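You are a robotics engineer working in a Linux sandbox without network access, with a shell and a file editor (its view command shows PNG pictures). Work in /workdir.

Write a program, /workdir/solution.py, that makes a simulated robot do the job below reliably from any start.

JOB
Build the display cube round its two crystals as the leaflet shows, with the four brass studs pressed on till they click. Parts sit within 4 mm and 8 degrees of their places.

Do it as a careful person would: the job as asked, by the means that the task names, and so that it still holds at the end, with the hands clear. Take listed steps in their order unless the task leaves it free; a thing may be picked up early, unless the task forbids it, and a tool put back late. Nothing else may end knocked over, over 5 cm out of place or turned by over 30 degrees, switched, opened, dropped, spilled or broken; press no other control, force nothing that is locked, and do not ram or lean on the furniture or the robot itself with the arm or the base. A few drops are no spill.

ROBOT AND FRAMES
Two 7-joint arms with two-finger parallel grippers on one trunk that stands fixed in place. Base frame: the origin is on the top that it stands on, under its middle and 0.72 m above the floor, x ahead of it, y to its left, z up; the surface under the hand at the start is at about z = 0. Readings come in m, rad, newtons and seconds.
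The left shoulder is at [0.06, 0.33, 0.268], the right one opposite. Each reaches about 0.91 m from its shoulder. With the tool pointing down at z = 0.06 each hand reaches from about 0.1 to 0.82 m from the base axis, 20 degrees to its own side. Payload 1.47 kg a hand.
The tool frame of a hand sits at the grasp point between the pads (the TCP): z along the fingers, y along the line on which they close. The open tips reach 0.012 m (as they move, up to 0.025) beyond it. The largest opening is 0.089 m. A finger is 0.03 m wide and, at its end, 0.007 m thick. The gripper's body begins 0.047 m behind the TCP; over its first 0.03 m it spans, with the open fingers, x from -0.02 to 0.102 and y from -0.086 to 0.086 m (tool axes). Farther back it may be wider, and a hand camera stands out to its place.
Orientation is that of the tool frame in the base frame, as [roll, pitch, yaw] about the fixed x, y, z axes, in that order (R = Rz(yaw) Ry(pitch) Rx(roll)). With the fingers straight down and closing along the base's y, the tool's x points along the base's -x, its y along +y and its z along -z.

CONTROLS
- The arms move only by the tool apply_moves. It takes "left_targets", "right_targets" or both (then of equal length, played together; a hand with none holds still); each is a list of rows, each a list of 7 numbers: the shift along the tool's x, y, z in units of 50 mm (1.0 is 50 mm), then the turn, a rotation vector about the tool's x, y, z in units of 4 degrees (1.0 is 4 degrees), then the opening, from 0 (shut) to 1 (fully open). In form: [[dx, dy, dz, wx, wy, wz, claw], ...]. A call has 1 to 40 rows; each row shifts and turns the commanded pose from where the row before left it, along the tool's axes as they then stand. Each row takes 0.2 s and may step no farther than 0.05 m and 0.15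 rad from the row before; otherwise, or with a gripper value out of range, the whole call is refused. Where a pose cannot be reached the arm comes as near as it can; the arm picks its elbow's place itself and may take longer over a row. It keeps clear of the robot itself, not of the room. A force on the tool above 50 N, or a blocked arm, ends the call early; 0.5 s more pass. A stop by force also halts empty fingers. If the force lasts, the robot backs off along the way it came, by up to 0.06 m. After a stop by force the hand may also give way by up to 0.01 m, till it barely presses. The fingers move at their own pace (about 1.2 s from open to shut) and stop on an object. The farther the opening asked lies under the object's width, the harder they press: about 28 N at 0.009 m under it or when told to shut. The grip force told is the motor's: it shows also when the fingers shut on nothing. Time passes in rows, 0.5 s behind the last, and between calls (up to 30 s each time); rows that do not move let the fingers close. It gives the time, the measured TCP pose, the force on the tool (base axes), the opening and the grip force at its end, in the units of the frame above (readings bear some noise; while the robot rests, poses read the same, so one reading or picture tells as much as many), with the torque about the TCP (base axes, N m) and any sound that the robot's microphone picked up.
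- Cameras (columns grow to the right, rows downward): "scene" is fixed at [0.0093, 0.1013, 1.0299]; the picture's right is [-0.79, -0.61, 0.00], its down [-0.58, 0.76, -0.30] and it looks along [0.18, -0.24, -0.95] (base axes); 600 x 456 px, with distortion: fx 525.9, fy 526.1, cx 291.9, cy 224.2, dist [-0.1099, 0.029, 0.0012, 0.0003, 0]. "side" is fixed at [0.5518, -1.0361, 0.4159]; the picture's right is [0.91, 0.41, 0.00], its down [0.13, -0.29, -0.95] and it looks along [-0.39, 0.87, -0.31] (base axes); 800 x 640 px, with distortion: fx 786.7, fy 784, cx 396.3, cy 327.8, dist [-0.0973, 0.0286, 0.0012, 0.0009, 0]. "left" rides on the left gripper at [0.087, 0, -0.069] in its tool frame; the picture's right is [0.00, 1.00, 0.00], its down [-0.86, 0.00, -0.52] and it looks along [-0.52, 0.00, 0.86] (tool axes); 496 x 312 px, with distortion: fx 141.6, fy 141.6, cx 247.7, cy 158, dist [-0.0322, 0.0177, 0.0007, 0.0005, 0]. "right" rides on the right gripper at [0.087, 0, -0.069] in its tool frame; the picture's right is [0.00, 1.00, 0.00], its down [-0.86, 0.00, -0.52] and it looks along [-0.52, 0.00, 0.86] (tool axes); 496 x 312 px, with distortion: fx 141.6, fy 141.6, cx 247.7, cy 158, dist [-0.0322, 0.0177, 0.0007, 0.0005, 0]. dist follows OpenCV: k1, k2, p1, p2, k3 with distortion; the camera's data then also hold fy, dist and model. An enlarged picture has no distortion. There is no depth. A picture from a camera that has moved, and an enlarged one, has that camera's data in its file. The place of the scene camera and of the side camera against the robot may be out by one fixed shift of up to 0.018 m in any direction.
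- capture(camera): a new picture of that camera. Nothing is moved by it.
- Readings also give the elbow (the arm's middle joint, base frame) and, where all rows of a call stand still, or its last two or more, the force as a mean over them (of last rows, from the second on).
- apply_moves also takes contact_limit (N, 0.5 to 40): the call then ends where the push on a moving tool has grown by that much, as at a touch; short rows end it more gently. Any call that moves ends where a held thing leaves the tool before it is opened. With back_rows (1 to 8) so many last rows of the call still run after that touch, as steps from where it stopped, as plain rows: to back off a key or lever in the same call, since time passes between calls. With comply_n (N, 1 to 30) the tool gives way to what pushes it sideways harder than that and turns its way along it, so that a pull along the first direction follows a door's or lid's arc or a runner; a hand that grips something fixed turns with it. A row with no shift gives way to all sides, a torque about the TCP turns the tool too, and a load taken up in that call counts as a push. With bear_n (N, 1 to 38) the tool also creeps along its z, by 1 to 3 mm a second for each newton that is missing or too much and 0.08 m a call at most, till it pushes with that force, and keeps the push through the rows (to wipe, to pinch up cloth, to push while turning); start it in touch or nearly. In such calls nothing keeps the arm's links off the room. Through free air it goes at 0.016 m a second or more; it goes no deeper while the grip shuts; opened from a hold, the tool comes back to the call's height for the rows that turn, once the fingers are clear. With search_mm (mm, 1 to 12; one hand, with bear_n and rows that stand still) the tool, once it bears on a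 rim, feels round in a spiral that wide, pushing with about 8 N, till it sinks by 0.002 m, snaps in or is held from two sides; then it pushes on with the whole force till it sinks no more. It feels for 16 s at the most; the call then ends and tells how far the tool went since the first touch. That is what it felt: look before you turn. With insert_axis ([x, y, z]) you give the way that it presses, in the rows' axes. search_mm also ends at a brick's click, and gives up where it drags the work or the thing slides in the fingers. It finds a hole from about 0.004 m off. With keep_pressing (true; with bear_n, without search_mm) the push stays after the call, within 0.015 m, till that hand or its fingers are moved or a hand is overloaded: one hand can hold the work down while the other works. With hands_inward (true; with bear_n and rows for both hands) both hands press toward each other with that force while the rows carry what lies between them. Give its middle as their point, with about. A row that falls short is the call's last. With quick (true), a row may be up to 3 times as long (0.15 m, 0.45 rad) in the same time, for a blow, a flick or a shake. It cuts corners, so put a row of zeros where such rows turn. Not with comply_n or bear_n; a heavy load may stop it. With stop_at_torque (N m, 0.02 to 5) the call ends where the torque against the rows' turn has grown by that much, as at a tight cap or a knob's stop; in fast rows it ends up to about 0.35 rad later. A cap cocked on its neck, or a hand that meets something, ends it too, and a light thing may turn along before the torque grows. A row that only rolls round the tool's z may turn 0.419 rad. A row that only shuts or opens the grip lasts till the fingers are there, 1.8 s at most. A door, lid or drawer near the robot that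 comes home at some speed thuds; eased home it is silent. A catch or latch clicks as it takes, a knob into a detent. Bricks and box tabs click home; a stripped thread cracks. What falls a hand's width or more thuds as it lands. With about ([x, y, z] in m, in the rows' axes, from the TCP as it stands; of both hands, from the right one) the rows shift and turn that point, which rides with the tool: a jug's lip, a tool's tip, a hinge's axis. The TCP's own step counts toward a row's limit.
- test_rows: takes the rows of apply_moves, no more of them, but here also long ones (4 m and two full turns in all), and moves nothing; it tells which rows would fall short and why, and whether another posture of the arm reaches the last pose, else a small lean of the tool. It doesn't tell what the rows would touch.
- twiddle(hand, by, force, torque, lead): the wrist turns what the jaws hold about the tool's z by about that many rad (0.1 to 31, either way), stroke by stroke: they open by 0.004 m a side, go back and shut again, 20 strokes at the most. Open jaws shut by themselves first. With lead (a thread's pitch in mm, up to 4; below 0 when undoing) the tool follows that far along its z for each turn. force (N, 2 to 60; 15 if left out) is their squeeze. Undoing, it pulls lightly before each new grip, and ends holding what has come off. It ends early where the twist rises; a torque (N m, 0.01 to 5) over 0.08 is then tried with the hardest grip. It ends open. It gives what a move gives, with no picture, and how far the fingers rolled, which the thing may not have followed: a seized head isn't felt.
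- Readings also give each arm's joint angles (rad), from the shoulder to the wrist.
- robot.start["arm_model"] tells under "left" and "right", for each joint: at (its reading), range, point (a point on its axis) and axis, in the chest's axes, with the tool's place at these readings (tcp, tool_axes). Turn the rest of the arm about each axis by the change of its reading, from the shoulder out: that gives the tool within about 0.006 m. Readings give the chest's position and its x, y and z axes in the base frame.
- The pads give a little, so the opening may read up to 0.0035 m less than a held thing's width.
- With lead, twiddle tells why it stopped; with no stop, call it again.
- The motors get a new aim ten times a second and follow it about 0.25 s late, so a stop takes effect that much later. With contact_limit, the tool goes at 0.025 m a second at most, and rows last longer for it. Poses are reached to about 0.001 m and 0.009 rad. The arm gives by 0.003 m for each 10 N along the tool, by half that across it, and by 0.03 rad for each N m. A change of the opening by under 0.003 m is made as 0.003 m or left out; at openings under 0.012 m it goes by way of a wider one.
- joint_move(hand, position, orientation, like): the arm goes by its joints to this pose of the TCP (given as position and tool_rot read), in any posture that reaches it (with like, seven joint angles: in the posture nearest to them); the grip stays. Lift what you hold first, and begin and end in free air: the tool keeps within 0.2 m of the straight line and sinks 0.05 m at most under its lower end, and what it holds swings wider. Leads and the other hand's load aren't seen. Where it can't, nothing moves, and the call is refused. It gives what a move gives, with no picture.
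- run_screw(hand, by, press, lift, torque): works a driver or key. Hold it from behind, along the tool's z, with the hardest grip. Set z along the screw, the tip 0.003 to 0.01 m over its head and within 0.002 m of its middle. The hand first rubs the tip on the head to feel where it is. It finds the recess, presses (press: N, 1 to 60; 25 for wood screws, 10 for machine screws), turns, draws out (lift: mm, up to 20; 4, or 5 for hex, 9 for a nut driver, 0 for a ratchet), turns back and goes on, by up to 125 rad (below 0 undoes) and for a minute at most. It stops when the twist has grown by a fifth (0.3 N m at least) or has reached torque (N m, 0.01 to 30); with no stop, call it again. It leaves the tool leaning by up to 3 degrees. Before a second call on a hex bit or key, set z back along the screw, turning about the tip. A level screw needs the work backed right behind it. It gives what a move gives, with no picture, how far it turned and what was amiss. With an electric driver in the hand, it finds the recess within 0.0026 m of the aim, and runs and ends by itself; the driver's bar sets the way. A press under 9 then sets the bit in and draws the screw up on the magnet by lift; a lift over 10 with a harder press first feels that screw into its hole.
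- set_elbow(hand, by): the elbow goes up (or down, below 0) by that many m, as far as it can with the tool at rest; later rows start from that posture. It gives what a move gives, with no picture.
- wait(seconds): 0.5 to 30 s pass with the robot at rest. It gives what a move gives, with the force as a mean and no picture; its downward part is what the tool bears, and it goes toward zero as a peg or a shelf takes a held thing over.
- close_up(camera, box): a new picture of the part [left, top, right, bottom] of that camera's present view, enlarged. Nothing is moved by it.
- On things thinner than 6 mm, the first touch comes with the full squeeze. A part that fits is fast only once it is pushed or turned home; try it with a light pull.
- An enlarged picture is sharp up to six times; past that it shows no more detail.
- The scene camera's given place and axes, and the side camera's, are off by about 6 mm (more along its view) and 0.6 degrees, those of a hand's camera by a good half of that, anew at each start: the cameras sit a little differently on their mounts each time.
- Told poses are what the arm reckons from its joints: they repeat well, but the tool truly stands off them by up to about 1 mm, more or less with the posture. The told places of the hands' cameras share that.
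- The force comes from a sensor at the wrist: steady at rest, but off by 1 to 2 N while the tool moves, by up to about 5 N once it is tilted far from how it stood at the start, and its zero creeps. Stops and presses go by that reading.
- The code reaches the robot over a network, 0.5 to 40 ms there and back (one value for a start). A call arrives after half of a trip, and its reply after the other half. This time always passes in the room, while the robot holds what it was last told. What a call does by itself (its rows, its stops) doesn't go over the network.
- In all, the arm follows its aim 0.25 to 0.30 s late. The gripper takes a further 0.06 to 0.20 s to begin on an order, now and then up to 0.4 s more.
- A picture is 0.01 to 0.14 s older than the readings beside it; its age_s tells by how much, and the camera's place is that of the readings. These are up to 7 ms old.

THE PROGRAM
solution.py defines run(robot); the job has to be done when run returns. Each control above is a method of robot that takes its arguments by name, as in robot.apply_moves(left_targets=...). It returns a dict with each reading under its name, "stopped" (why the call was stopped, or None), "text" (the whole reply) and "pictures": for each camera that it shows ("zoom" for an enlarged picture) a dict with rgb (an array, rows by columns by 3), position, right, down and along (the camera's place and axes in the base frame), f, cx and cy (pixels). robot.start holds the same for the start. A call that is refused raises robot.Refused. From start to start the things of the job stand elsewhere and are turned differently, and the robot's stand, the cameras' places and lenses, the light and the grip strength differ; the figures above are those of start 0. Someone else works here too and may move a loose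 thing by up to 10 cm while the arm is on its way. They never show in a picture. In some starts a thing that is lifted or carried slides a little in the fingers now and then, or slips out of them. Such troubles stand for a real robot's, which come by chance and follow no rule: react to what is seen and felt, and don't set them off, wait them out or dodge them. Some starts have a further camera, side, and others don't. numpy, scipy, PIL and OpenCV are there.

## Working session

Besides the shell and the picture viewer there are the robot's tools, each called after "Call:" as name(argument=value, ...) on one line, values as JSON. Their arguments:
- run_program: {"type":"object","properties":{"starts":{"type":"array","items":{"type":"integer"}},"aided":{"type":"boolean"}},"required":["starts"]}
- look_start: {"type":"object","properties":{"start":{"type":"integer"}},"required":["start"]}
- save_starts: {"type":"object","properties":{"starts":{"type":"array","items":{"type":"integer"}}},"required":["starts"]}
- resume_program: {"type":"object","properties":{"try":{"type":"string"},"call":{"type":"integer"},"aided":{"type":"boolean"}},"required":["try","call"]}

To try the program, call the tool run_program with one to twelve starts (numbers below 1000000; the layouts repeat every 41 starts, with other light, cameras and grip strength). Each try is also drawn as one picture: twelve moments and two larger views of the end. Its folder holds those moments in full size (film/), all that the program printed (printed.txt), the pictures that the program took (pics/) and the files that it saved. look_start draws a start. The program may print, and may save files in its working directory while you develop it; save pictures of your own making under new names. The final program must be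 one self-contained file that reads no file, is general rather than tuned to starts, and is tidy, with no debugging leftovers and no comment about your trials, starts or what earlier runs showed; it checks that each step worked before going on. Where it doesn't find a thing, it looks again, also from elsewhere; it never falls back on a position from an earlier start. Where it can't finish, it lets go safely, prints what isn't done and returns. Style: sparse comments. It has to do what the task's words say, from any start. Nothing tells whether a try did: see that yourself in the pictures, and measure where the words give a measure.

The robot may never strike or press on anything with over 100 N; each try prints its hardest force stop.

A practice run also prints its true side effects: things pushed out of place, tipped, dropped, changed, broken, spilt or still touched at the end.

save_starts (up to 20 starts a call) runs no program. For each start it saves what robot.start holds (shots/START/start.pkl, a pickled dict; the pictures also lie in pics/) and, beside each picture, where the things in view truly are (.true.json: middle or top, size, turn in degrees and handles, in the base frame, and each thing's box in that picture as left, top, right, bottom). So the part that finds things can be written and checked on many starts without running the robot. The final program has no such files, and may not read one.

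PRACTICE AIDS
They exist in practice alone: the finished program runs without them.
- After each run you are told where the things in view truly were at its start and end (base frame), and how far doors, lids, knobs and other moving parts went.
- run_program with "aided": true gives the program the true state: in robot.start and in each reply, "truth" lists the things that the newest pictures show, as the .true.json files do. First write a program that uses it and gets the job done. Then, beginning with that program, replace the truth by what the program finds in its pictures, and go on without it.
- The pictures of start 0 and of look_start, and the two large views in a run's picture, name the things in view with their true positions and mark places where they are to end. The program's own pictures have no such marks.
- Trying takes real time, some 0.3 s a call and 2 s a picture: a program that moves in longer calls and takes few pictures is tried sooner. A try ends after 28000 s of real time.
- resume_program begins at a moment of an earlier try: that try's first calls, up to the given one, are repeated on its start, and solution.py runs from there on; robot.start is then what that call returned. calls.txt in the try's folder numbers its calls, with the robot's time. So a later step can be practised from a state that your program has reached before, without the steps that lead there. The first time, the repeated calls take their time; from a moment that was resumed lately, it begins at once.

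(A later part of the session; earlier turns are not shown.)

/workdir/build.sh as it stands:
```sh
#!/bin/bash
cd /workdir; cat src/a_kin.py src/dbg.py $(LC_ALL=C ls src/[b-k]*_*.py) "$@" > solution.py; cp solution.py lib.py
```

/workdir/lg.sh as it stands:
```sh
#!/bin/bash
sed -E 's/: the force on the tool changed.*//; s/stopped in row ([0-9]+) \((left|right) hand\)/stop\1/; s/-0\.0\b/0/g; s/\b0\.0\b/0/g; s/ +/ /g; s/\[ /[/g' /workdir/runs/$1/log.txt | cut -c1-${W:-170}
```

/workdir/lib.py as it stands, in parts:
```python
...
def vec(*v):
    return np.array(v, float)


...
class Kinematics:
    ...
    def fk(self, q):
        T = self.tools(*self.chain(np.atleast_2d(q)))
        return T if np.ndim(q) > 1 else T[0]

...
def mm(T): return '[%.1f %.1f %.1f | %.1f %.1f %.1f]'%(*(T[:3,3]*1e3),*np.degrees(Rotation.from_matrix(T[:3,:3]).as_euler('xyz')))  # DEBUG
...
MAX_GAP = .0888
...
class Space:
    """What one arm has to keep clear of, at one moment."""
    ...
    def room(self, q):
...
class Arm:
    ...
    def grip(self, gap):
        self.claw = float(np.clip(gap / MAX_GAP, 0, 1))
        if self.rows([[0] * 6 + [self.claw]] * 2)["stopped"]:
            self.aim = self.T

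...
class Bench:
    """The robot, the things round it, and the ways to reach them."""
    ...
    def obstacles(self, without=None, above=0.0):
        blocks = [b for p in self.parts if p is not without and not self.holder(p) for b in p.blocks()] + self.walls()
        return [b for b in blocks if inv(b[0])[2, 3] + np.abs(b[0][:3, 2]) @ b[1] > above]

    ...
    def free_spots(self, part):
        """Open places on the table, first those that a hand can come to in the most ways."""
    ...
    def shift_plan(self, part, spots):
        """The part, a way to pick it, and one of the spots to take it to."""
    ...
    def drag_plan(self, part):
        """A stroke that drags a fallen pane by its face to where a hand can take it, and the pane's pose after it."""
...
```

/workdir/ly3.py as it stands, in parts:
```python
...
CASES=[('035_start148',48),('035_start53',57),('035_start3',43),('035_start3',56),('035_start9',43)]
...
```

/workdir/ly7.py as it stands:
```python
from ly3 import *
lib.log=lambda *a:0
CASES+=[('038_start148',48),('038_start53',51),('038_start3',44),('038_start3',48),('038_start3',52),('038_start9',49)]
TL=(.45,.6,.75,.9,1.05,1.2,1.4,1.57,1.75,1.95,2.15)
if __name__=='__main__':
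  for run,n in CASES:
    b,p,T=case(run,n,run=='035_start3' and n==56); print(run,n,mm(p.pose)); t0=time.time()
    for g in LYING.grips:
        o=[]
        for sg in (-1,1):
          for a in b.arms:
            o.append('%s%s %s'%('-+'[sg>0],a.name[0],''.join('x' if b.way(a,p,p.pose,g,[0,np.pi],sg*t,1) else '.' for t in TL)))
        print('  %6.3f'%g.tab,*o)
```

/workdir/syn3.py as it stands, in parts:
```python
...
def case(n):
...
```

```bash
cd /workdir && cat > ly10.py <<'EOF'
from ly7 import *
import sys
from multiprocessing import Pool
V=[(-.5,1.9,1.74),(-.5,1.3,2.0),(-.7,1.3,2.0),(-.9,2.0,2.0),(-.3,.9,2.0)]
def go(a):
    (run,n),v=a
    def resting(self,arm):
        q=np.tile(vec(0,v[0],0,v[1],0,v[2],0),(9,1)); q[:,0]=np.linspace(-1.2,.4,9)
        space=Space(arm,self.obstacles(),MAX_GAP,alone=True)
        return q[np.argmax(np.minimum(space.room(q),.012))]
    lib.Bench.resting=resting
    b,p,T=case(run,n,run=='035_start3' and n==56); t0=time.time()
    r=[b.resting(a) for a in b.arms]
    try:
        _,w,spot=b.shift_plan(p,b.free_spots(p)); o='%s tilt %.2f tab %.3f'%(w.arm.name,w.tilt,w.grip.tab)
    except OutOfReach:
        o='drag' if b.drag_plan(p) else 'NONE'
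    return run,n,v,o,round(time.time()-t0),r[0][0],r[1][0],mm(b.arms[0].kin.fk(r[0]))
with Pool(6) as P:
    for r in P.imap(go,[(c,v) for c in CASES for v in V]): print(*r,flush=True)
EOF
nproc; OMP_NUM_THREADS=1 timeout 570 python3 ly10.py
```

```text
2
035_start148 48 (-0.5, 1.9, 1.74) drag 42 -0.5999999999999999 -1.2 [312.8 503.0 438.2 | 180.0 -0.1 34.4]
035_start148 48 (-0.5, 1.3, 2.0) drag 40 -1.0 -1.2 [195.9 541.7 637.4 | 180.0 -19.6 57.3]
035_start148 48 (-0.7, 1.3, 2.0) drag 40 -1.2 -1.2 [122.8 491.4 680.1 | -180.0 -31.0 68.8]
035_start148 48 (-0.9, 2.0, 2.0) drag 40 -1.2 -1.2 [117.8 478.6 472.3 | 180.0 -2.4 68.8]
035_start148 48 (-0.3, 0.9, 2.0) drag 40 -0.7999999999999999 -1.2 [258.8 534.7 717.6 | 180.0 -31.0 45.8]
035_start53 57 (-0.5, 1.9, 1.74) drag 41 -0.3999999999999999 -1.2 [342.2 449.3 438.2 | 180.0 -0.1 22.9]
035_start53 57 (-0.5, 1.3, 2.0) drag 38 -0.5999999999999999 -1.2 [267.6 472.1 637.4 | 180.0 -19.6 34.4]
035_start53 57 (-0.7, 1.3, 2.0) drag 38 -1.2 -1.2 [122.8 491.4 680.1 | -180.0 -31.0 68.8]
035_start53 57 (-0.9, 2.0, 2.0) drag 38 -1.0 -1.2 [146.1 464.1 472.3 | 180.0 -2.4 57.3]
035_start53 57 (-0.3, 0.9, 2.0) drag 39 -0.5999999999999999 -1.2 [295.5 491.1 717.6 | 180.0 -31.0 34.4]
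035_start3 43 (-0.5, 1.9, 1.74) right tilt 1.20 tab 0.000 7 -1.2 -1.2 [171.0 615.5 438.2 | 180.0 -0.1 68.8]
035_start3 43 (-0.5, 1.3, 2.0) left tilt -0.90 tab 0.000 6 -1.2 -1.2 [151.2 564.5 637.4 | 180.0 -19.6 68.8]
035_start3 43 (-0.7, 1.3, 2.0) right tilt 1.20 tab 0.000 7 -1.2 -1.2 [122.8 491.4 680.1 | -180.0 -31.0 68.8]
035_start3 43 (-0.9, 2.0, 2.0) left tilt -0.90 tab 0.000 6 -1.2 -1.2 [117.8 478.6 472.3 | 180.0 -2.4 68.8]
035_start3 43 (-0.3, 0.9, 2.0) left tilt -0.90 tab 0.000 6 -1.2 -1.2 [163.4 596.0 717.6 | -180.0 -31.0 68.8]
035_start3 56 (-0.5, 1.9, 1.74) left tilt -0.60 tab -0.032 5 -1.2 -1.2 [171.0 615.5 438.2 | 180.0 -0.1 68.8]
035_start3 56 (-0.5, 1.3, 2.0) left tilt -0.60 tab -0.032 5 -1.2 -1.2 [151.2 564.5 637.4 | 180.0 -19.6 68.8]
035_start3 56 (-0.7, 1.3, 2.0) left tilt -0.60 tab -0.032 5 -1.2 -1.2 [122.8 491.4 680.1 | -180.0 -31.0 68.8]
035_start3 56 (-0.9, 2.0, 2.0) left tilt -0.60 tab -0.032 5 -1.2 -1.2 [117.8 478.6 472.3 | 180.0 -2.4 68.8]
035_start3 56 (-0.3, 0.9, 2.0) left tilt -0.60 tab -0.032 5 -1.2 -1.2 [163.4 596.0 717.6 | -180.0 -31.0 68.8]
035_start9 43 (-0.5, 1.9, 1.74) right tilt -1.05 tab 0.000 7 -0.3999999999999999 -1.2 [342.2 449.3 438.2 | 180.0 -0.1 22.9]
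035_start9 43 (-0.5, 1.3, 2.0) right tilt 1.20 tab -0.032 8 -0.5999999999999999 -1.2 [267.6 472.1 637.4 | 180.0 -19.6 34.4]
035_start9 43 (-0.7, 1.3, 2.0) right tilt 1.20 tab -0.032 8 -1.2 -1.2 [122.8 491.4 680.1 | -180.0 -31.0 68.8]
035_start9 43 (-0.9, 2.0, 2.0) right tilt 1.20 tab -0.032 8 -1.0 -1.2 [146.1 464.1 472.3 | 180.0 -2.4 57.3]
035_start9 43 (-0.3, 0.9, 2.0) right tilt 1.20 tab -0.032 9 -0.5999999999999999 -1.2 [295.5 491.1 717.6 | 180.0 -31.0 34.4]
038_start148 48 (-0.5, 1.9, 1.74) drag 48 -0.5999999999999999 -1.2 [312.8 503.0 438.2 | 180.0 -0.1 34.4]
038_start148 48 (-0.5, 1.3, 2.0) right tilt -0.45 tab -0.032 5 -1.0 -1.2 [195.9 541.7 637.4 | 180.0 -19.6 57.3]
038_start148 48 (-0.7, 1.3, 2.0) drag 45 -1.2 -1.2 [122.8 491.4 680.1 | -180.0 -31.0 68.8]
038_start148 48 (-0.9, 2.0, 2.0) drag 44 -1.2 -1.2 [117.8 478.6 472.3 | 180.0 -2.4 68.8]
038_start148 48 (-0.3, 0.9, 2.0) right tilt -0.45 tab -0.032 5 -0.7999999999999999 -1.2 [258.8 534.7 717.6 | 180.0 -31.0 45.8]
038_start53 51 (-0.5, 1.9, 1.74) drag 89 -0.3999999999999999 -1.2 [342.2 449.3 438.2 | 180.0 -0.1 22.9]
038_start53 51 (-0.5, 1.3, 2.0) drag 82 -0.5999999999999999 -1.2 [267.6 472.1 637.4 | 180.0 -19.6 34.4]
038_start53 51 (-0.7, 1.3, 2.0) drag 82 -1.2 -1.2 [122.8 491.4 680.1 | -180.0 -31.0 68.8]
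038_start53 51 (-0.9, 2.0, 2.0) drag 79 -1.0 -1.2 [146.1 464.1 472.3 | 180.0 -2.4 57.3]
038_start53 51 (-0.3, 0.9, 2.0) drag 77 -0.5999999999999999 -1.2 [295.5 491.1 717.6 | 180.0 -31.0 34.4]
038_start3 44 (-0.5, 1.9, 1.74) drag 49 -1.2 -1.2 [171.0 615.5 438.2 | 180.0 -0.1 68.8]
038_start3 44 (-0.5, 1.3, 2.0) drag 42 -1.2 -1.2 [151.2 564.5 637.4 | 180.0 -19.6 68.8]
038_start3 44 (-0.7, 1.3, 2.0) drag 68 -1.2 -1.2 [122.8 491.4 680.1 | -180.0 -31.0 68.8]
038_start3 44 (-0.9, 2.0, 2.0) drag 66 -1.2 -1.2 [117.8 478.6 472.3 | 180.0 -2.4 68.8]
038_start3 44 (-0.3, 0.9, 2.0) drag 41 -1.2 -1.2 [163.4 596.0 717.6 | -180.0 -31.0 68.8]
038_start3 48 (-0.5, 1.9, 1.74) left tilt -0.75 tab -0.032 5 -1.2 -1.2 [171.0 615.5 438.2 | 180.0 -0.1 68.8]
038_start3 48 (-0.5, 1.3, 2.0) left tilt -0.75 tab -0.032 5 -1.2 -1.2 [151.2 564.5 637.4 | 180.0 -19.6 68.8]
038_start3 48 (-0.7, 1.3, 2.0) left tilt -0.75 tab -0.032 4 -1.2 -1.2 [122.8 491.4 680.1 | -180.0 -31.0 68.8]
038_start3 48 (-0.9, 2.0, 2.0) left tilt -0.75 tab -0.032 4 -1.2 -1.2 [117.8 478.6 472.3 | 180.0 -2.4 68.8]
038_start3 48 (-0.3, 0.9, 2.0) right tilt -0.75 tab -0.032 4 -1.2 -1.2 [163.4 596.0 717.6 | -180.0 -31.0 68.8]
038_start3 52 (-0.5, 1.9, 1.74) right tilt -0.90 tab -0.032 4 -1.2 -1.2 [171.0 615.5 438.2 | 180.0 -0.1 68.8]
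038_start3 52 (-0.5, 1.3, 2.0) right tilt -0.90 tab -0.032 4 -1.2 -1.2 [151.2 564.5 637.4 | 180.0 -19.6 68.8]
038_start3 52 (-0.7, 1.3, 2.0) drag 34 -1.2 -1.2 [122.8 491.4 680.1 | -180.0 -31.0 68.8]
038_start3 52 (-0.9, 2.0, 2.0) drag 31 -1.2 -1.2 [117.8 478.6 472.3 | 180.0 -2.4 68.8]
038_start3 52 (-0.3, 0.9, 2.0) right tilt -0.75 tab -0.032 4 -1.2 -1.2 [163.4 596.0 717.6 | -180.0 -31.0 68.8]
038_start9 49 (-0.5, 1.9, 1.74) right tilt -1.05 tab 0.000 5 -0.3999999999999999 -1.2 [342.2 449.3 438.2 | 180.0 -0.1 22.9]
038_start9 49 (-0.5, 1.3, 2.0) right tilt 1.40 tab -0.032 6 -0.5999999999999999 -1.2 [267.6 472.1 637.4 | 180.0 -19.6 34.4]
038_start9 49 (-0.7, 1.3, 2.0) right tilt 1.40 tab -0.032 6 -1.2 -1.2 [122.8 491.4 680.1 | -180.0 -31.0 68.8]
038_start9 49 (-0.9, 2.0, 2.0) right tilt 1.40 tab -0.032 5 -1.0 -1.2 [146.1 464.1 472.3 | 180.0 -2.4 57.3]
038_start9 49 (-0.3, 0.9, 2.0) right tilt 1.40 tab -0.032 5 -0.5999999999999999 -1.2 [295.5 491.1 717.6 | 180.0 -31.0 34.4]
```

```bash
cd /workdir && ./build.sh && grep -n "^MISHAP\|^CUT" solution.py
```

```text
224:MISHAP={'side pane':(1,0)}  # DEBUG
225:CUT=5  # DEBUG
```

Call:
run_program(starts=[3,9,148,53], aided=true)

```text
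start 3: the program ran to its end; ended at 1096 s after 745 calls; force stops 0; side effects: none; picture: runs/039_start3/film.png
truly, at the start (base frame, m): cube plinth middle [0.341, 0.237, 0.02], turned -92.0 degrees; tall crystal middle [0.454, 0.252, 0.035], turned -127.0 degrees; squat crystal middle [0.46, 0.403, 0.022], turned -169.0 degrees; mirror pane middle [0.355, 0.514, 0.066], turned -76.0 degrees; side pane middle [0.2, 0.517, 0.065], turned -76.0 degrees; side pane middle [0.219, 0.439, 0.065], turned -76.0 degrees; chrome clip middle [0.22, 0.236, 0.015], turned -114.0 degrees; chrome clip middle [0.387, -0.211, 0.015], turned -85.0 degrees; chrome clip middle [0.242, 0.024, 0.015], turned 18.0 degrees; chrome clip middle [0.245, -0.108, 0.015], turned 27.0 degrees; top pane middle [0.375, 0.012, 0.014], turned 76.0 degrees; brass stud middle [0.195, 0.317, 0.008], turned -159.0 degrees; brass stud middle [0.217, -0.041, 0.008], turned 168.0 degrees; brass stud middle [0.236, 0.072, 0.008], turned -24.0 degrees; brass stud middle [0.05, 0.059, 0.008], turned 111.0 degrees; pane holder middle [0.258, 0.49, 0.014], turned -76.0 degrees
truly, at the end (base frame, m): cube plinth middle [0.341, 0.237, 0.02], turned -92.0 degrees; tall crystal middle [0.333, 0.269, 0.053], turned 140.0 degrees; squat crystal middle [0.331, 0.206, 0.04], turned 64.0 degrees; mirror pane middle [0.398, 0.235, 0.074], turned -92.0 degrees; side pane middle [0.343, 0.315, 0.073], turned -92.0 degrees; side pane middle [0.253, -0.306, 0.003], turned -59.0 degrees; chrome clip middle [0.22, 0.236, 0.015], turned -114.0 degrees; chrome clip middle [0.388, -0.211, 0.015], turned -85.0 degrees; chrome clip middle [0.242, 0.024, 0.015], turned 18.0 degrees; chrome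 clip middle [0.245, -0.108, 0.015], turned 27.0 degrees; top pane middle [0.375, 0.012, 0.014], turned 76.0 degrees; brass stud middle [0.195, 0.317, 0.008], turned -159.0 degrees; brass stud middle [0.217, -0.041, 0.008], turned 168.0 degrees; brass stud middle [0.236, 0.072, 0.008], turned -24.0 degrees; brass stud middle [0.05, 0.059, 0.008], turned 111.0 degrees; short branch middle [0.232, -0.652, 0.037], turned -90.0 degrees
stopped: the side pane doesn't get to its place
not done: side pane

start 9: the program ran to its end; ended at 630 s after 537 calls; force stops 0; side effects: none; picture: runs/039_start9/film.png
truly, at the start (base frame, m): cube plinth middle [0.238, 0.017, 0.02], turned -95.0 degrees; tall crystal middle [0.308, -0.18, 0.035], turned -137.0 degrees; squat crystal middle [0.44, -0.045, 0.022], turned -58.0 degrees; mirror pane middle [0.364, 0.263, 0.066], turned -102.0 degrees; side pane middle [0.225, 0.332, 0.065], turned -102.0 degrees; side pane middle [0.209, 0.254, 0.065], turned -102.0 degrees; chrome clip middle [0.355, -0.063, 0.015], turned 43.0 degrees; chrome clip middle [0.432, -0.218, 0.015], turned -113.0 degrees; chrome clip middle [0.189, -0.116, 0.015], turned 51.0 degrees; chrome clip middle [0.345, -0.106, 0.015], turned 134.0 degrees; top pane middle [0.312, -0.339, 0.014], turned -68.0 degrees; brass stud middle [0.428, -0.113, 0.008], turned -49.0 degrees; brass stud middle [0.199, -0.376, 0.008], turned -76.0 degrees; brass stud middle [0.353, 0.025, 0.008], turned -156.0 degrees; brass stud middle [0.452, 0.014, 0.008], turned 49.0 degrees; display cube leaflet middle [0.587, -0.013, 0.133], turned -89.0 degrees
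truly, at the end (base frame, m): cube plinth middle [0.238, 0.017, 0.02], turned -95.0 degrees; tall crystal middle [0.233, 0.049, 0.053], turned -172.0 degrees; squat crystal middle [0.227, -0.013, 0.04], turned -34.0 degrees; mirror pane middle [0.294, 0.013, 0.074], turned -95.0 degrees; side pane middle [0.225, 0.332, 0.065], turned -102.0 degrees; side pane middle [0.239, 0.14, 0.055], turned -97.0 degrees; chrome clip middle [0.355, -0.063, 0.015], turned 43.0 degrees; chrome clip middle [0.432, -0.218, 0.015], turned -113.0 degrees; chrome clip middle [0.189, -0.116, 0.015], turned 51.0 degrees; chrome clip middle [0.345, -0.106, 0.015], turned 134.0 degrees; top pane middle [0.312, -0.339, 0.014], turned -68.0 degrees; brass stud middle [0.428, -0.113, 0.008], turned -49.0 degrees; brass stud middle [0.199, -0.376, 0.008], turned -76.0 degrees; brass stud middle [0.353, 0.025, 0.008], turned -156.0 degrees; brass stud middle [0.452, 0.014, 0.008], turned 49.0 degrees; short branch middle [0.232, -0.768, 0.037], turned 90.0 degrees
stopped: can't find the side pane
not done: side pane, side pane

start 148: the program ran to its end; ended at 826 s after 526 calls; force stops 0; side effects: none; picture: runs/039_start148/film.png
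truly, at the start (base frame, m): cube plinth middle [0.235, 0.073, 0.02], turned -176.0 degrees; tall crystal middle [0.348, -0.088, 0.035], turned -25.0 degrees; squat crystal middle [0.032, 0.206, 0.022], turned -15.0 degrees; mirror pane middle [0.397, 0.295, 0.066], turned -89.0 degrees; side pane middle [0.246, 0.333, 0.065], turned -89.0 degrees; side pane middle [0.248, 0.253, 0.065], turned -89.0 degrees; chrome clip middle [0.079, -0.013, 0.015], turned 32.0 degrees; chrome clip middle [0.217, -0.347, 0.015], turned 70.0 degrees; chrome clip middle [0.081, -0.131, 0.015], turned -129.0 degrees; chrome clip middle [0.17, -0.353, 0.015], turned -52.0 degrees; top pane middle [0.353, -0.266, 0.014], turned -104.0 degrees; brass stud middle [0.178, -0.129, 0.008], turned 58.0 degrees; brass stud middle [0.188, -0.052, 0.008], turned -28.0 degrees; brass stud middle [-0.022, -0.27, 0.008], turned -10.0 degrees; brass stud middle [0.228, -0.189, 0.008], turned 121.0 degrees; display cube leaflet middle [0.541, 0.033, 0.133], turned -90.0 degrees
truly, at the end (base frame, m): cube plinth middle [0.235, 0.073, 0.02], turned -176.0 degrees; tall crystal middle [0.266, 0.082, 0.053], turned 69.0 degrees; squat crystal middle [0.204, 0.079, 0.04], turned -131.0 degrees; mirror pane middle [0.239, 0.017, 0.074], turned -176.0 degrees; side pane middle [0.246, 0.333, 0.065], turned -89.0 degrees; side pane middle [0.338, -0.088, 0.003], turned 180.0 degrees; chrome clip middle [0.079, -0.013, 0.015], turned 32.0 degrees; chrome clip middle [0.217, -0.347, 0.015], turned 70.0 degrees; chrome clip middle [0.081, -0.131, 0.015], turned -129.0 degrees; chrome clip middle [0.17, -0.353, 0.015], turned -52.0 degrees; top pane middle [0.353, -0.266, 0.014], turned -104.0 degrees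; brass stud middle [0.178, -0.129, 0.008], turned 58.0 degrees; brass stud middle [0.188, -0.052, 0.008], turned -28.0 degrees; brass stud middle [-0.022, -0.27, 0.008], turned -10.0 degrees; brass stud middle [0.228, -0.189, 0.008], turned 121.0 degrees; short branch middle [0.182, -0.718, 0.037], turned 90.0 degrees
stopped: the side pane doesn't get to its place
not done: side pane, side pane

start 53: the program ran to its end; ended at 707 s after 619 calls; force stops 0; side effects: none; picture: runs/039_start53/film.png
truly, at the start (base frame, m): cube plinth middle [0.285, 0.01, 0.02], turned 91.0 degrees; tall crystal middle [0.212, -0.357, 0.035], turned 63.0 degrees; squat crystal middle [0.16, -0.051, 0.022], turned 53.0 degrees; mirror pane middle [0.356, 0.331, 0.066], turned -90.0 degrees; side pane middle [0.205, 0.37, 0.065], turned -90.0 degrees; side pane middle [0.206, 0.29, 0.065], turned -90.0 degrees; chrome clip middle [0.386, 0.016, 0.015], turned 158.0 degrees; chrome clip middle [0.102, -0.244, 0.015], turned 82.0 degrees; chrome clip middle [0.066, -0.107, 0.015], turned 173.0 degrees; chrome clip middle [0.118, 0.096, 0.015], turned -51.0 degrees; top pane middle [0.288, -0.212, 0.014], turned -169.0 degrees; brass stud middle [0.13, 0.042, 0.008], turned 93.0 degrees; brass stud middle [0.194, 0.179, 0.008], turned -90.0 degrees; brass stud middle [0.173, 0.105, 0.008], turned -127.0 degrees; brass stud middle [0.403, -0.025, 0.008], turned -1.0 degrees; display cube leaflet middle [0.529, -0.011, 0.133], turned -88.0 degrees
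truly, at the end (base frame, m): cube plinth middle [0.285, 0.01, 0.02], turned 91.0 degrees; tall crystal middle [0.298, 0.009, 0.033], turned -86.0 degrees; squat crystal middle [0.293, 0.042, 0.04], turned 118.0 degrees; mirror pane middle [0.23, 0.009, 0.074], turned -89.0 degrees; side pane middle [0.205, 0.37, 0.065], turned -90.0 degrees; side pane middle [0.297, -0.27, 0.017], turned -49.0 degrees; chrome clip middle [0.382, -0.33, 0.015], turned 120.0 degrees; chrome clip middle [0.102, -0.244, 0.015], turned 82.0 degrees; chrome clip middle [0.066, -0.107, 0.015], turned 173.0 degrees; chrome clip middle [0.118, 0.096, 0.015], turned -51.0 degrees; top pane middle [0.288, -0.211, 0.014], turned -168.0 degrees; brass stud middle [0.13, 0.042, 0.008], turned 93.0 degrees; brass stud middle [0.194, 0.179, 0.008], turned -90.0 degrees; brass stud middle [0.173, 0.105, 0.008], turned -127.0 degrees; brass stud middle [0.357, -0.408, 0.008], turned 154.0 degrees; short branch middle [0.182, -0.718, 0.037], turned 90.0 degrees
stopped: can't find the side pane
not done: side pane, side pane
```

```bash
cd /workdir && for s in 3 9; do echo == $s; W=160 ./lg.sh 039_start$s | awk '/INJECT/{f=1} f' | grep -v "bear\|outlook" | head -120; done
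```

```text
== 3
INJECT 0.56
 heard: thud
 DROPPED side pane [367.1 192.9 278.2 | -163.8 -24.0 100.5] None
LOST the side pane is not where it was
 TRUTH side pane [((0.2, 0.517, 0.065), 0), ((0.453, 0.167, 0.003), 90)]
 guess lying 0.88 [410.7 201.1 41.0 | 69.7 18.3 -147.4]
 examine lying 0.71 0.06 [416.0 191.5 58.9 | 111.6 50.6 -118.2] TRUE[45.8 -46.3 -83.7] t90 0.007
 guess lying 0.71 [225.2 308.6 68.5 | -156.3 60.2 -164.8]
 examine lying 0.67 0.05 [255.9 351.4 64.0 | -100.8 28.8 -147.1] OLD[-15.4 25. -145.9] t0 0.0076
 guess lying 0.91 [437.2 229.5 37.4 | -86.8 71.3 71.4]
 examine lying 0.75 0.09 [429.3 205.3 91.9 | -98.5 9.7 57.7] TRUE[-4.6 96. -81.1] t90 0.033
 guess lying 0.71 [448.5 222.6 14.7 | -76.1 76.8 -166.6]
 examine lying 1.08 0.65 [455.4 220.7 7.4 | -138.8 86.6 129.6] TRUE[2. -0.8 -0.6] t90 -0.0014
pick side pane 0 left -0.6 0.012 0.016 relay [] 338.6
 sight side pane [455.3 220.7 7.2 | -138.1 86.6 129.9] off [0.2 0 0 | 0.4 0 0] 0.28 0.56 TRUE[1.8 -0.3 -0.6] t90
 gap 0.012 [1. -0.5 0.9] [-0.2 -0.4 0.6 | -0.1 -0.1 0.3] None
 grip [-0.3 0.3 0 | 0 0 0] 0.31 TRUE[2.1 -0.4 -0.6] t90
 lifted 0.012 [1. -0.8 0.2] None
 swing [12.5 -1.2 0.4 | -0.5 -7.2 0.6] 0.88 TRUE[0.5 0.5 -1. ] t7
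 swing [0 -0.3 -0.5 | 0 0.1 0.3] 0.91 TRUE[1.1 0.3 -0.6] t0
 set down [0.1 0.5 0.9 | 0.3 -0.1 -0.1] [1. 0.6 0. ] stop8
pick side pane 0 left -0.25 0.005 0.016 [] 379.1
 sight side pane [200.9 518.0 10.0 | 0 0.2 -76.5] off [-0.1 0 0 | 0 0.2 0.1] 0.81 0.96 TRUE[0.5 -1.1 0.5] t0
 gap 0.0048 [0.6 0.8 -0.1] [0.7 0.2 -0.5 | -0.1 -0.1 0.1] None
 grip [0 0 0 | 0 0 0] 0.57 TRUE[0.2 -1.1 0.5] t0
 lifted 0.0048 [1. 0.9 -0.8] None
 measure plinth [-0.1 -0.2 0 | 0 0 0] 0.88 TRUE[-0.1 -0.9 0. ] t0
 load 0 0.85 0.0048 TRUE[-0.1 -0.8 -0.3] t0
 foot [-0.1 -0.5 0 | 0 0 0] 1.0 TRUE[0.2 -0.9 -0.6] t0
 measure plinth [0.3 0.2 0 | 0 0 0] 0.85 TRUE[-0.4 -1.1 0. ] t0
 at [-0.1 -0.1 0.2 | 0.1 0 0] [-0.3 0.7 3.3] 0.0048
 measure side pane [-78.5 0 18.0 | 0.4 -0.1 0] 0.88 TRUE[0.2 -1. 0.5] t0
 measure plinth [0.1 -0.7 0 | 0 0 0] 0.81 TRUE[-0.4 -0.4 0. ] t0
 inspect [0 0.2 0 | 0 -0.1 0.1] 0.58 TRUE[-0.2 -1.1 0.5] t0 [0 0 1.5 | -0.4 -0.3 0] 0.62
pick side pane 0 left 0 0.005 0.016 [] 442.0
 sight side pane [287.4 -199.7 0 | 0 -0.2 179.6] off [9.9 0 0 | 0 -0.2 -0.4] 0.14 0.17 OLD[-9.4 0.2 25.5] t0
LOST the side pane is not where it was
 TRUTH side pane [((0.334, -0.199, 0.011), 81), ((0.343, 0.315, 0.073), 0)]
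 guess lying 0.97 [276.4 -194.8 12.4 | -30.0 82.0 -29.5]
 examine lying 1.25 0.86 [280.6 -198.7 4.2 | 6.9 81.6 6.5] TRUE[1. 0.1 -0.7] t81 0.001
pick side pane 0 right -0.45 0.076 0.016 relay [] 464.6
 sight side pane [281.5 -199.3 4.4 | 6.3 81.5 5.6] off [-0.1 -0.6 0.9 | 0.3 -0.1 -0.1] 0.34 0.99 TRUE[1.2 1. -1.6] t81
 gap 0.076 [0.5 2. -0.1] [-0.3 0 0 | 0 0.2 0.1] None
 grip [0.4 -0.3 0 | 0 0 0] 0.59 TRUE[0.6 0.3 -2.6] t81
 lifted 0.076 [0.8 1.9 -0.6] None
SWING OFF stopped (right hand): the held thing left the tool; the commanded pose is now the measured one [0.5098 -0.2362 -0.0002 2.1865 -0.0061 1.6413 -0.013 ] 
 DROPPED side pane [314.6 -192.3 241.5 | 171.4 25.3 11.2] stopped (right hand): the held thing left the tool; the commanded pose is now the measured one
LOST the side pane is not where it was
 TRUTH side pane [((0.233, -0.354, 0.003), 90), ((0.233, -0.353, 0.004), 90), ((0.234, -0.354, 0.005), 90), ((0.343, 0.315, 0.073), 0)]
 guess lying 1.1 [253.5 -287.5 11.7 | -15.0 85.9 -126.3]
 examine lying 1.25 0.88 [253.9 -302.5 3.4 | -76.4 89.1 173.1] TRUE[0.7 -1.5 1.1] t90 0.0003
shove side pane left [253.9 -302.5 3.4 | -76.4 89.1 173.1] [234.0 -351.1 32.9 | 179.4 -23.6 -149.8] [256.7 -352.3 32.9 | 179.4 -23.6 -89.8]
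 drag from [234.1 -350.7 33.9 | 179.6 -23.7 -149.7] [0.5 1.8 2. ] None
 shoved [257.0 -353.7 33.4 | 179.6 -24.1 -90.1] [-0.3 0.3 4.9] None
LOST the side pane is not where it was
 TRUTH side pane [((0.256, -0.347, 0.003), 90), ((0.343, 0.315, 0.073), 0)]
 guess lying 1.13 [253.3 -272.5 21.4 | -95.2 87.6 -176.3]
 examine lying 1.25 0.87 [248.1 -292.5 3.5 | -113.7 89.4 165.7] TRUE[0.2 -1.1 0.5] t90 0.0001
shove side pane left [248.1 -292.5 3.5 | -113.7 89.4 165.7] [253.7 -343.6 32.5 | 179.5 -23.4 -149.8] [254.9 -344.7 32.5 | 179.5 -23.4 -119.8]
 drag from [253.9 -343.7 33.9 | 179.6 -23.4 -149.8] [0.7 1.5 1.4] None
 shoved [256.0 -346.4 33.5 | 180.0 -23.5 -119.9] [0.9 0.7 6.3] None
LOST the side pane is not where it was
 TRUTH side pane [((0.261, -0.344, 0.003), 90), ((0.343, 0.315, 0.073), 0)]
 guess lying 1.14 [250.2 -270.1 22.0 | -87.3 88.2 -164.3]
 examine lying 1.25 0.91 [248.0 -290.4 4.2 | -13.6 89.8 -89.9] TRUE[1.4 -0.1 0.7] t90 0.0017
shove side pane left [248.0 -290.4 4.2 | -13.6 89.8 -89.9] [258.2 -341.7 33.7 | -179.9 -23.1 -120.1] [259.8 -342.2 33.7 | -179.9 -23.1 -90.1]
 drag from [258.4 -341.3 33.7 | -179.7 -23.0 -120.1] [1.2 1.4 -0.8] stop4
 shoved [259.6 -344.4 33.4 | 180.0 -23.3 -90.1] [0.7 2.1 6.4] None
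LOST the side pane is not where it was
 TRUTH side pane [((0.259, -0.348, 0.003), 90), ((0.343, 0.315, 0.073), 0)]
 guess lying 1.14 [242.6 -282.3 17.8 | -85.1 83.1 -156.8]
 examine lying 1.25 0.71 [241.1 -296.1 2.9 | -74.4 88.9 -145.3] TRUE[0.2 -0.1 0.4] t90 -0.0004
shove side pane left [241.1 -296.1 2.9 | -74.4 88.9 -145.3] [255.0 -344.7 32.5 | 179.9 24.0 30.0] [256.0 -345.7 32.5 | 179.9 24.0 60.0]
 drag from [255.3 -345.0 33.5 | -179.9 24.0 30.2] [1.6 1.8 -0.1] stop4
 shoved [256.6 -347.3 33.6 | 179.9 24.6 60.0] [0.6 2.6 6.2] None
LOST the side pane is not where it was
 TRUTH side pane [((0.255, -0.352, 0.003), 90), ((0.343, 0.315, 0.073), 0)]
 guess lying 1.17 [237.2 -286.8 17.3 | -82.8 86.2 -147.9]
 examine lying 1.25 0.91 [231.1 -303.4 4.1 | -168.7 89.8 128.5] TRUE[0.9 -1. -0.4] t90 0.0012
shove side pane left [231.1 -303.4 4.1 | -168.7 89.8 128.5] [254.1 -351.3 33.2 | 179.9 -22.8 -89.9] [264.1 -334.0 33.2 | 179.9 -22.8 -89.9]
 drag from [254.1 -350.7 33.4 | -180.0 -22.9 -90.0] [1.5 2. -0.8] None
 shoved [263.2 -336.9 33.5 | -179.9 -23.5 -90.0] [1. -0.3 5.5] None
LOST the side pane is not where it was
 TRUTH side pane [((0.263, -0.338, 0.003), 90), ((0.343, 0.315, 0.073), 0)]
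 guess lying 1.16 [241.2 -271.6 20.0 | -48.4 87.8 -112.1]
 examine lying 1.25 0.74 [237.9 -289.6 2.7 | -82.6 88.9 -144.7] TRUE[-0.2 -0.4 0. ] t90 -0.0007
pick side pane 0 right -1.4 0.012 0.016 relay [] 813.8
SWING OFF None [0.8834 0.1087 0.0604 0.9173 -0.153 1.2134 1.868 ] [0.878 0.113 0.07 0.916 -0.157 1.211 1.868]
SWING OFF None [0.3585 -0.0402 0.0525 1.162 -0.1177 1.3433 1.401 ] [0.571 -0.045 -0.145 1.178 -0.136 1.33 1.415]
SWING OFF None [-0.0193 -0.1967 -0.0967 1.4187 -0.0907 1.4667 0.9433] [-0.024 -0.206 -0.091 1.436 -0.087 1.456 0.941]
SWING OFF None [-1.2662 1.1368 2.5196 1.9086 -0.5724 1.925 -0.4873] [-1.477 1.011 2.508 1.932 -0.45 1.819 -0.642]
 sight side pane [238.9 -289.5 3.4 | -72.2 88.8 -134.6] off [-0.7 0.9 0.3 | 0.3 -0.2 -0.1] 0.35 0.88 TRUE[0.8 -1.1 -0.3] t90
 gap 0 [0.5 0. -0.2] [0.4 0.2 0.1 | 0 0.2 -0.2] None
LOST the side pane is not where it was
 TRUTH side pane [((0.263, -0.338, 0.003), 90), ((0.343, 0.315, 0.073), 0)]
 guess lying 1.22 [235.7 -266.0 19.8 | -49.2 85.9 -113.1]
 examine lying 1.22 0.62 [240.1 -289.7 4.0 | -91.6 88.9 -154.2] TRUE[1.1 -2. -1.1] t90 0.0007
shove side pane left [240.1 -289.7 4.0 | -91.6 88.9 -154.2] [263.7 -337.1 33.3 | 179.0 -23.4 -89.6] [253.7 -319.8 33.3 | 179.0 -23.4 -89.6]
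 drag from [263.9 -337.6 33.9 | 178.9 -23.3 -89.5] [1.2 2.3 -0.3] None
 shoved [255.0 -322.7 33.6 | 179.4 -23.8 -89.8] [1.5 0.5 5.6] None
LOST the side pane is not where it was
 TRUTH side pane [((0.255, -0.323, 0.003), 90), ((0.343, 0.315, 0.073), 0)]
 guess lying 1.13 [238.1 -252.8 25.2 | -104.5 86.3 -168.4]
 examine lying 1.25 0.91 [230.3 -274.0 4.4 | -171.0 89.4 126.6] TRUE[0.8 -0.8 0.4] t90 0.0006
pick side pane 0 right -1.2 0.012 0.016 relay [] 927.3
 sight side pane [230.8 -274.3 4.8 | -165.5 89.5 131.9] off [-0.5 0.4 0.5 | 0.2 -0.2 0] 0.42 0.92 TRUE[1.4 -1. -0.1] t90
 gap 0 [0.4 0.1 -0.1] [-0.7 -0.4 -0.4 | -0.1 0.2 -0.3] None
LOST the side pane is not where it was
 TRUTH side pane [((0.255, -0.323, 0.003), 90), ((0.343, 0.315, 0.073), 0)]
 guess lying 1.15 [233.7 -257.1 23.3 | -102.4 85.9 -166.7]
 examine lying 1.25 0.93 [231.2 -274.1 4.1 | -131.6 89.1 166.2] TRUE[0.5 -1.7 -0.2] t90 0
shove side pane left [231.2 -274.1 4.1 | -131.6 89.1 166.2] [252.0 -320.2 32.8 | 179.3 -23.6 -149.7] [242.0 -302.8 32.8 | 179.3 -23.6 -149.7]
 drag from [250.9 -319.9 33.7 | 179.2 -23.6 -149.7] [1.3 2.4 0.1] stop4
 shoved [243.3 -304.9 33.5 | 180.0 -23.6 -149.8] [2.6 0.2 6.3] None
LOST the side pane is not where it was
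 TRUTH side pane [((0.248, -0.308, 0.003), 90), ((0.343, 0.315, 0.073), 0)]
 guess lying 1.09 [228.9 -242.7 24.3 | -54.0 88.8 -118.0]
 examine lying 1.25 0.92 [223.1 -259.7 4.6 | 174.1 89.8 112.4] TRUE[1.4 -1. -0.1] t90 0.0017
pick side pane 0 right -1.2 0.012 0.016 relay [] 1027.5
 sight side pane [223.4 -259.6 4.8 | -172.4 89.9 125.6] off [-0.2 0.3 0.1 | 0.3 -0.1 0] 0.46 0.92 TRUE[1.7 -1. -0.2] t90
== 9
INJECT 0.72
 heard: thud
 DROPPED side pane [242.9 140.1 258.0 | 179.9 14.0 -7.1] None
LOST the side pane is not where it was
 TRUTH side pane [((0.225, 0.332, 0.065), 0), ((0.239, 0.14, 0.055), 0)]
 guess lying 0.99 [242.9 150.1 96.0 | 162.5 57.5 62.4]
 examine lying 0.78 0.16 [235.5 141.0 102.8 | 160.6 50.0 66.8] TRUE[36.9 -6.7 -24.7] t0 0.0275
 guess lying 0.91 [199.2 150.6 41.4 | -91.7 79.6 -165.1]
 examine lying 0.79 0.05 [205.8 146.0 103.2 | 110.4 10.2 15.2] TRUE[38.6 -34.3 -26.2] t0 0.0269
 guess lying 1.03 [246.6 131.2 74.6 | 131.6 57.3 -113.0]
 examine lying 0.85 0.39 [241.6 148.8 16.0 | -45.9 84.6 -147.5] TRUE[-38.2 -3.3 -42.8] t0 0.0104
 guess lying 0.72 [186.7 -31.0 87.4 | -130.3 27.1 -54.1]
 examine lying 0.67 0.05 [192.6 -57.1 60.6 | 104.4 35.9 168.6] TRUE[-2. 42.2 143.6] t0 0.0037
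 guess lying 0.75 [189.0 39.6 42.3 | 54.1 16.5 33.7]
 examine lying 0.65 0.05 [169.3 -43.6 51.4 | -106.8 63.0 -48.2] TRUE[-44.3 25.1 135.2] t0 0.0165
 guess lying 0.88 [249.3 147.3 76.6 | -127.1 45.2 139.5]
 examine lying 0.86 0.08 [245.4 146.6 94.2 | -138.8 50.5 128.8] TRUE[29.5 10.2 -29.1] t0 0.0249
 guess lying 0.04 [332.0 -83.5 45.0 | 119.5 68.7 -3.3]
 guess lying 0.89 [242.2 150.2 21.7 | 86.0 74.5 -18.9]
 examine lying 0.85 0.12 [243.1 150.8 85.9 | -145.8 57.4 124.7] TRUE[22.5 4.6 -30.8] t0 0.0243
 guess lying 0.89 [226.1 154.4 35.8 | -74.3 50.6 -165.4]
 examine lying 0.84 0.13 [252.6 153.6 79.4 | 139.1 57.9 32.7] TRUE[10.7 -15.8 -30. ] t0 0.0208
 guess lying 0.92 [246.9 152.4 96.3 | -170.0 55.2 94.2]
 examine lying 0.76 0.15 [233.0 141.5 103.3 | 162.1 49.9 68.5] TRUE[37.5 -3.6 -23.6] t0 0.0279
 guess lying 0.89 [244.7 155.2 34.9 | -20.7 74.5 -115.7]
 examine lying 0.85 0.13 [243.6 153.9 79.8 | 155.3 62.0 53.7] TRUE[15.3 -5.9 -30.9] t0 0.0242
 guess lying 0.85 [287.1 135.4 58.8 | 125.2 70.6 -76.1]
 examine lying 0.59 0.25 [190.4 173.8 19.3 | -82.2 63.6 -92.7] TRUE[-18. -36.8 1.2] t0 -0.0027
 guess lying 1.01 [236.8 176.8 79.3 | -162.9 60.7 107.9]
 examine lying 0.81 0.16 [235.8 141.6 97.5 | 159.6 50.7 66.2] TRUE[32.8 -6.1 -27.9] t0 0.0233
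 guess lying 0.91 [239.7 154.1 70.4 | 121.4 66.0 23.6]
 examine lying 0.87 0.12 [250.1 153.2 80.3 | 143.4 59.3 38.3] TRUE[13.1 -13.6 -30.3] t0 0.0225
 guess lying 0 [413.5 -80.9 67.0 | 146.5 59.8 -93.3]
 guess lying 0.98 [236.8 155.9 35.9 | -8.2 13.5 -101.6]
 examine lying 1.08 0.65 [239.0 140.2 3.2 | 0.3 -0.4 82.9] TRUE[0.1 0.3 -2.7] t0 0.003
 guess lying 0.75 [219.3 242.4 16.4 | -84.5 70.9 -169.8]
 examine lying 0.6 0.22 [233.5 227.5 8.1 | -53.7 76.6 -140.3] TRUE[-33.7 -7.4 38.8] t0 -0.0028
 guess lying 0.73 [251.5 146.4 122.9 | -164.7 15.4 92.2]
 examine lying 1.1 0.81 [240.0 139.1 1.7 | -0.2 0 82.3] TRUE[0.7 0.9 -1.2] t0 0.0015
 guess lying 0.95 [246.8 151.6 93.6 | -162.0 56.5 97.6]
 examine lying 0.84 0.17 [245.6 157.2 66.7 | 159.2 73.5 59.3] TRUE[6.1 -4.5 -34. ] t0 0.0319
 guess lying 0.85 [321.1 52.9 74.4 | 169.6 49.7 -14.4]
 examine lying 0.66 0.07 [344.8 37.4 66.9 | -105.7 29.8 73.5] TRUE[65.2 -58.2 64.8] t0 0.0045
 guess lying 0.91 [256.7 150.7 70.1 | 168.0 66.4 58.5]
 examine lying 0.84 0.16 [245.8 148.8 86.3 | -144.8 54.3 123.4] TRUE[23.3 3.6 -31.2] t0 0.0201
 guess lying 0.25 [466.1 -51.0 32.0 | 43.3 34.1 -46.1]
 guess lying 0.89 [278.0 111.1 26.8 | -47.6 58.2 107.3]
 examine lying 0.8 0.2 [239.0 140.6 103.6 | 162.9 50.4 69.3] TRUE[37.1 -9. -24.4] t0 0.0291
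 guess lying 0.71 [177.0 39.5 92.5 | 179.5 33.2 -167.5]
 guess lying 1.02 [237.8 180.8 35.8 | -29.7 76.5 -119.4]
 examine lying 0.81 0.12 [245.0 154.8 61.3 | 119.4 71.9 17.7] TRUE[2.8 -4.1 -38.1] t0 0.0314
 guess lying 0.12 [276.7 212.4 32.5 | 71.0 54.2 -118.6]
 guess lying 1.03 [236.8 149.4 21.6 | -3.1 13.4 -95.8]
 examine lying 1.04 0.68 [239.2 140.2 2.4 | -0.2 0.3 -97.3] TRUE[-0.1 -0.4 -2. ] t0 0.0022
Traceback (most recent call last):
 File "solution.py", line 2549, in run
 job.build()
 ~~~~~~~~~^^
 File "solution.py", line 2515, in build
 self.step(place)
 ~~~~~~~~~^^^^^^^
 File "solution.py", line 2493, in step
 self.find_again(self.hints(self.lost[0], place))
 ~~~~~~~~~~~~~~~^^^^^^^^^^^^^^^^^^^^^^^^^^^^^^^^^
 File "solution.py", line 1975, in find_again
 self.look_for(kind, part.at)
 ~~~~~~~~~~~~~^^^^^^^^^^^^^^^
 File "solution.py", line 1966, in look_for
 raise Trouble(f"can't find the {kind.name}")
<run_path>.Trouble: can't find the side pane
```

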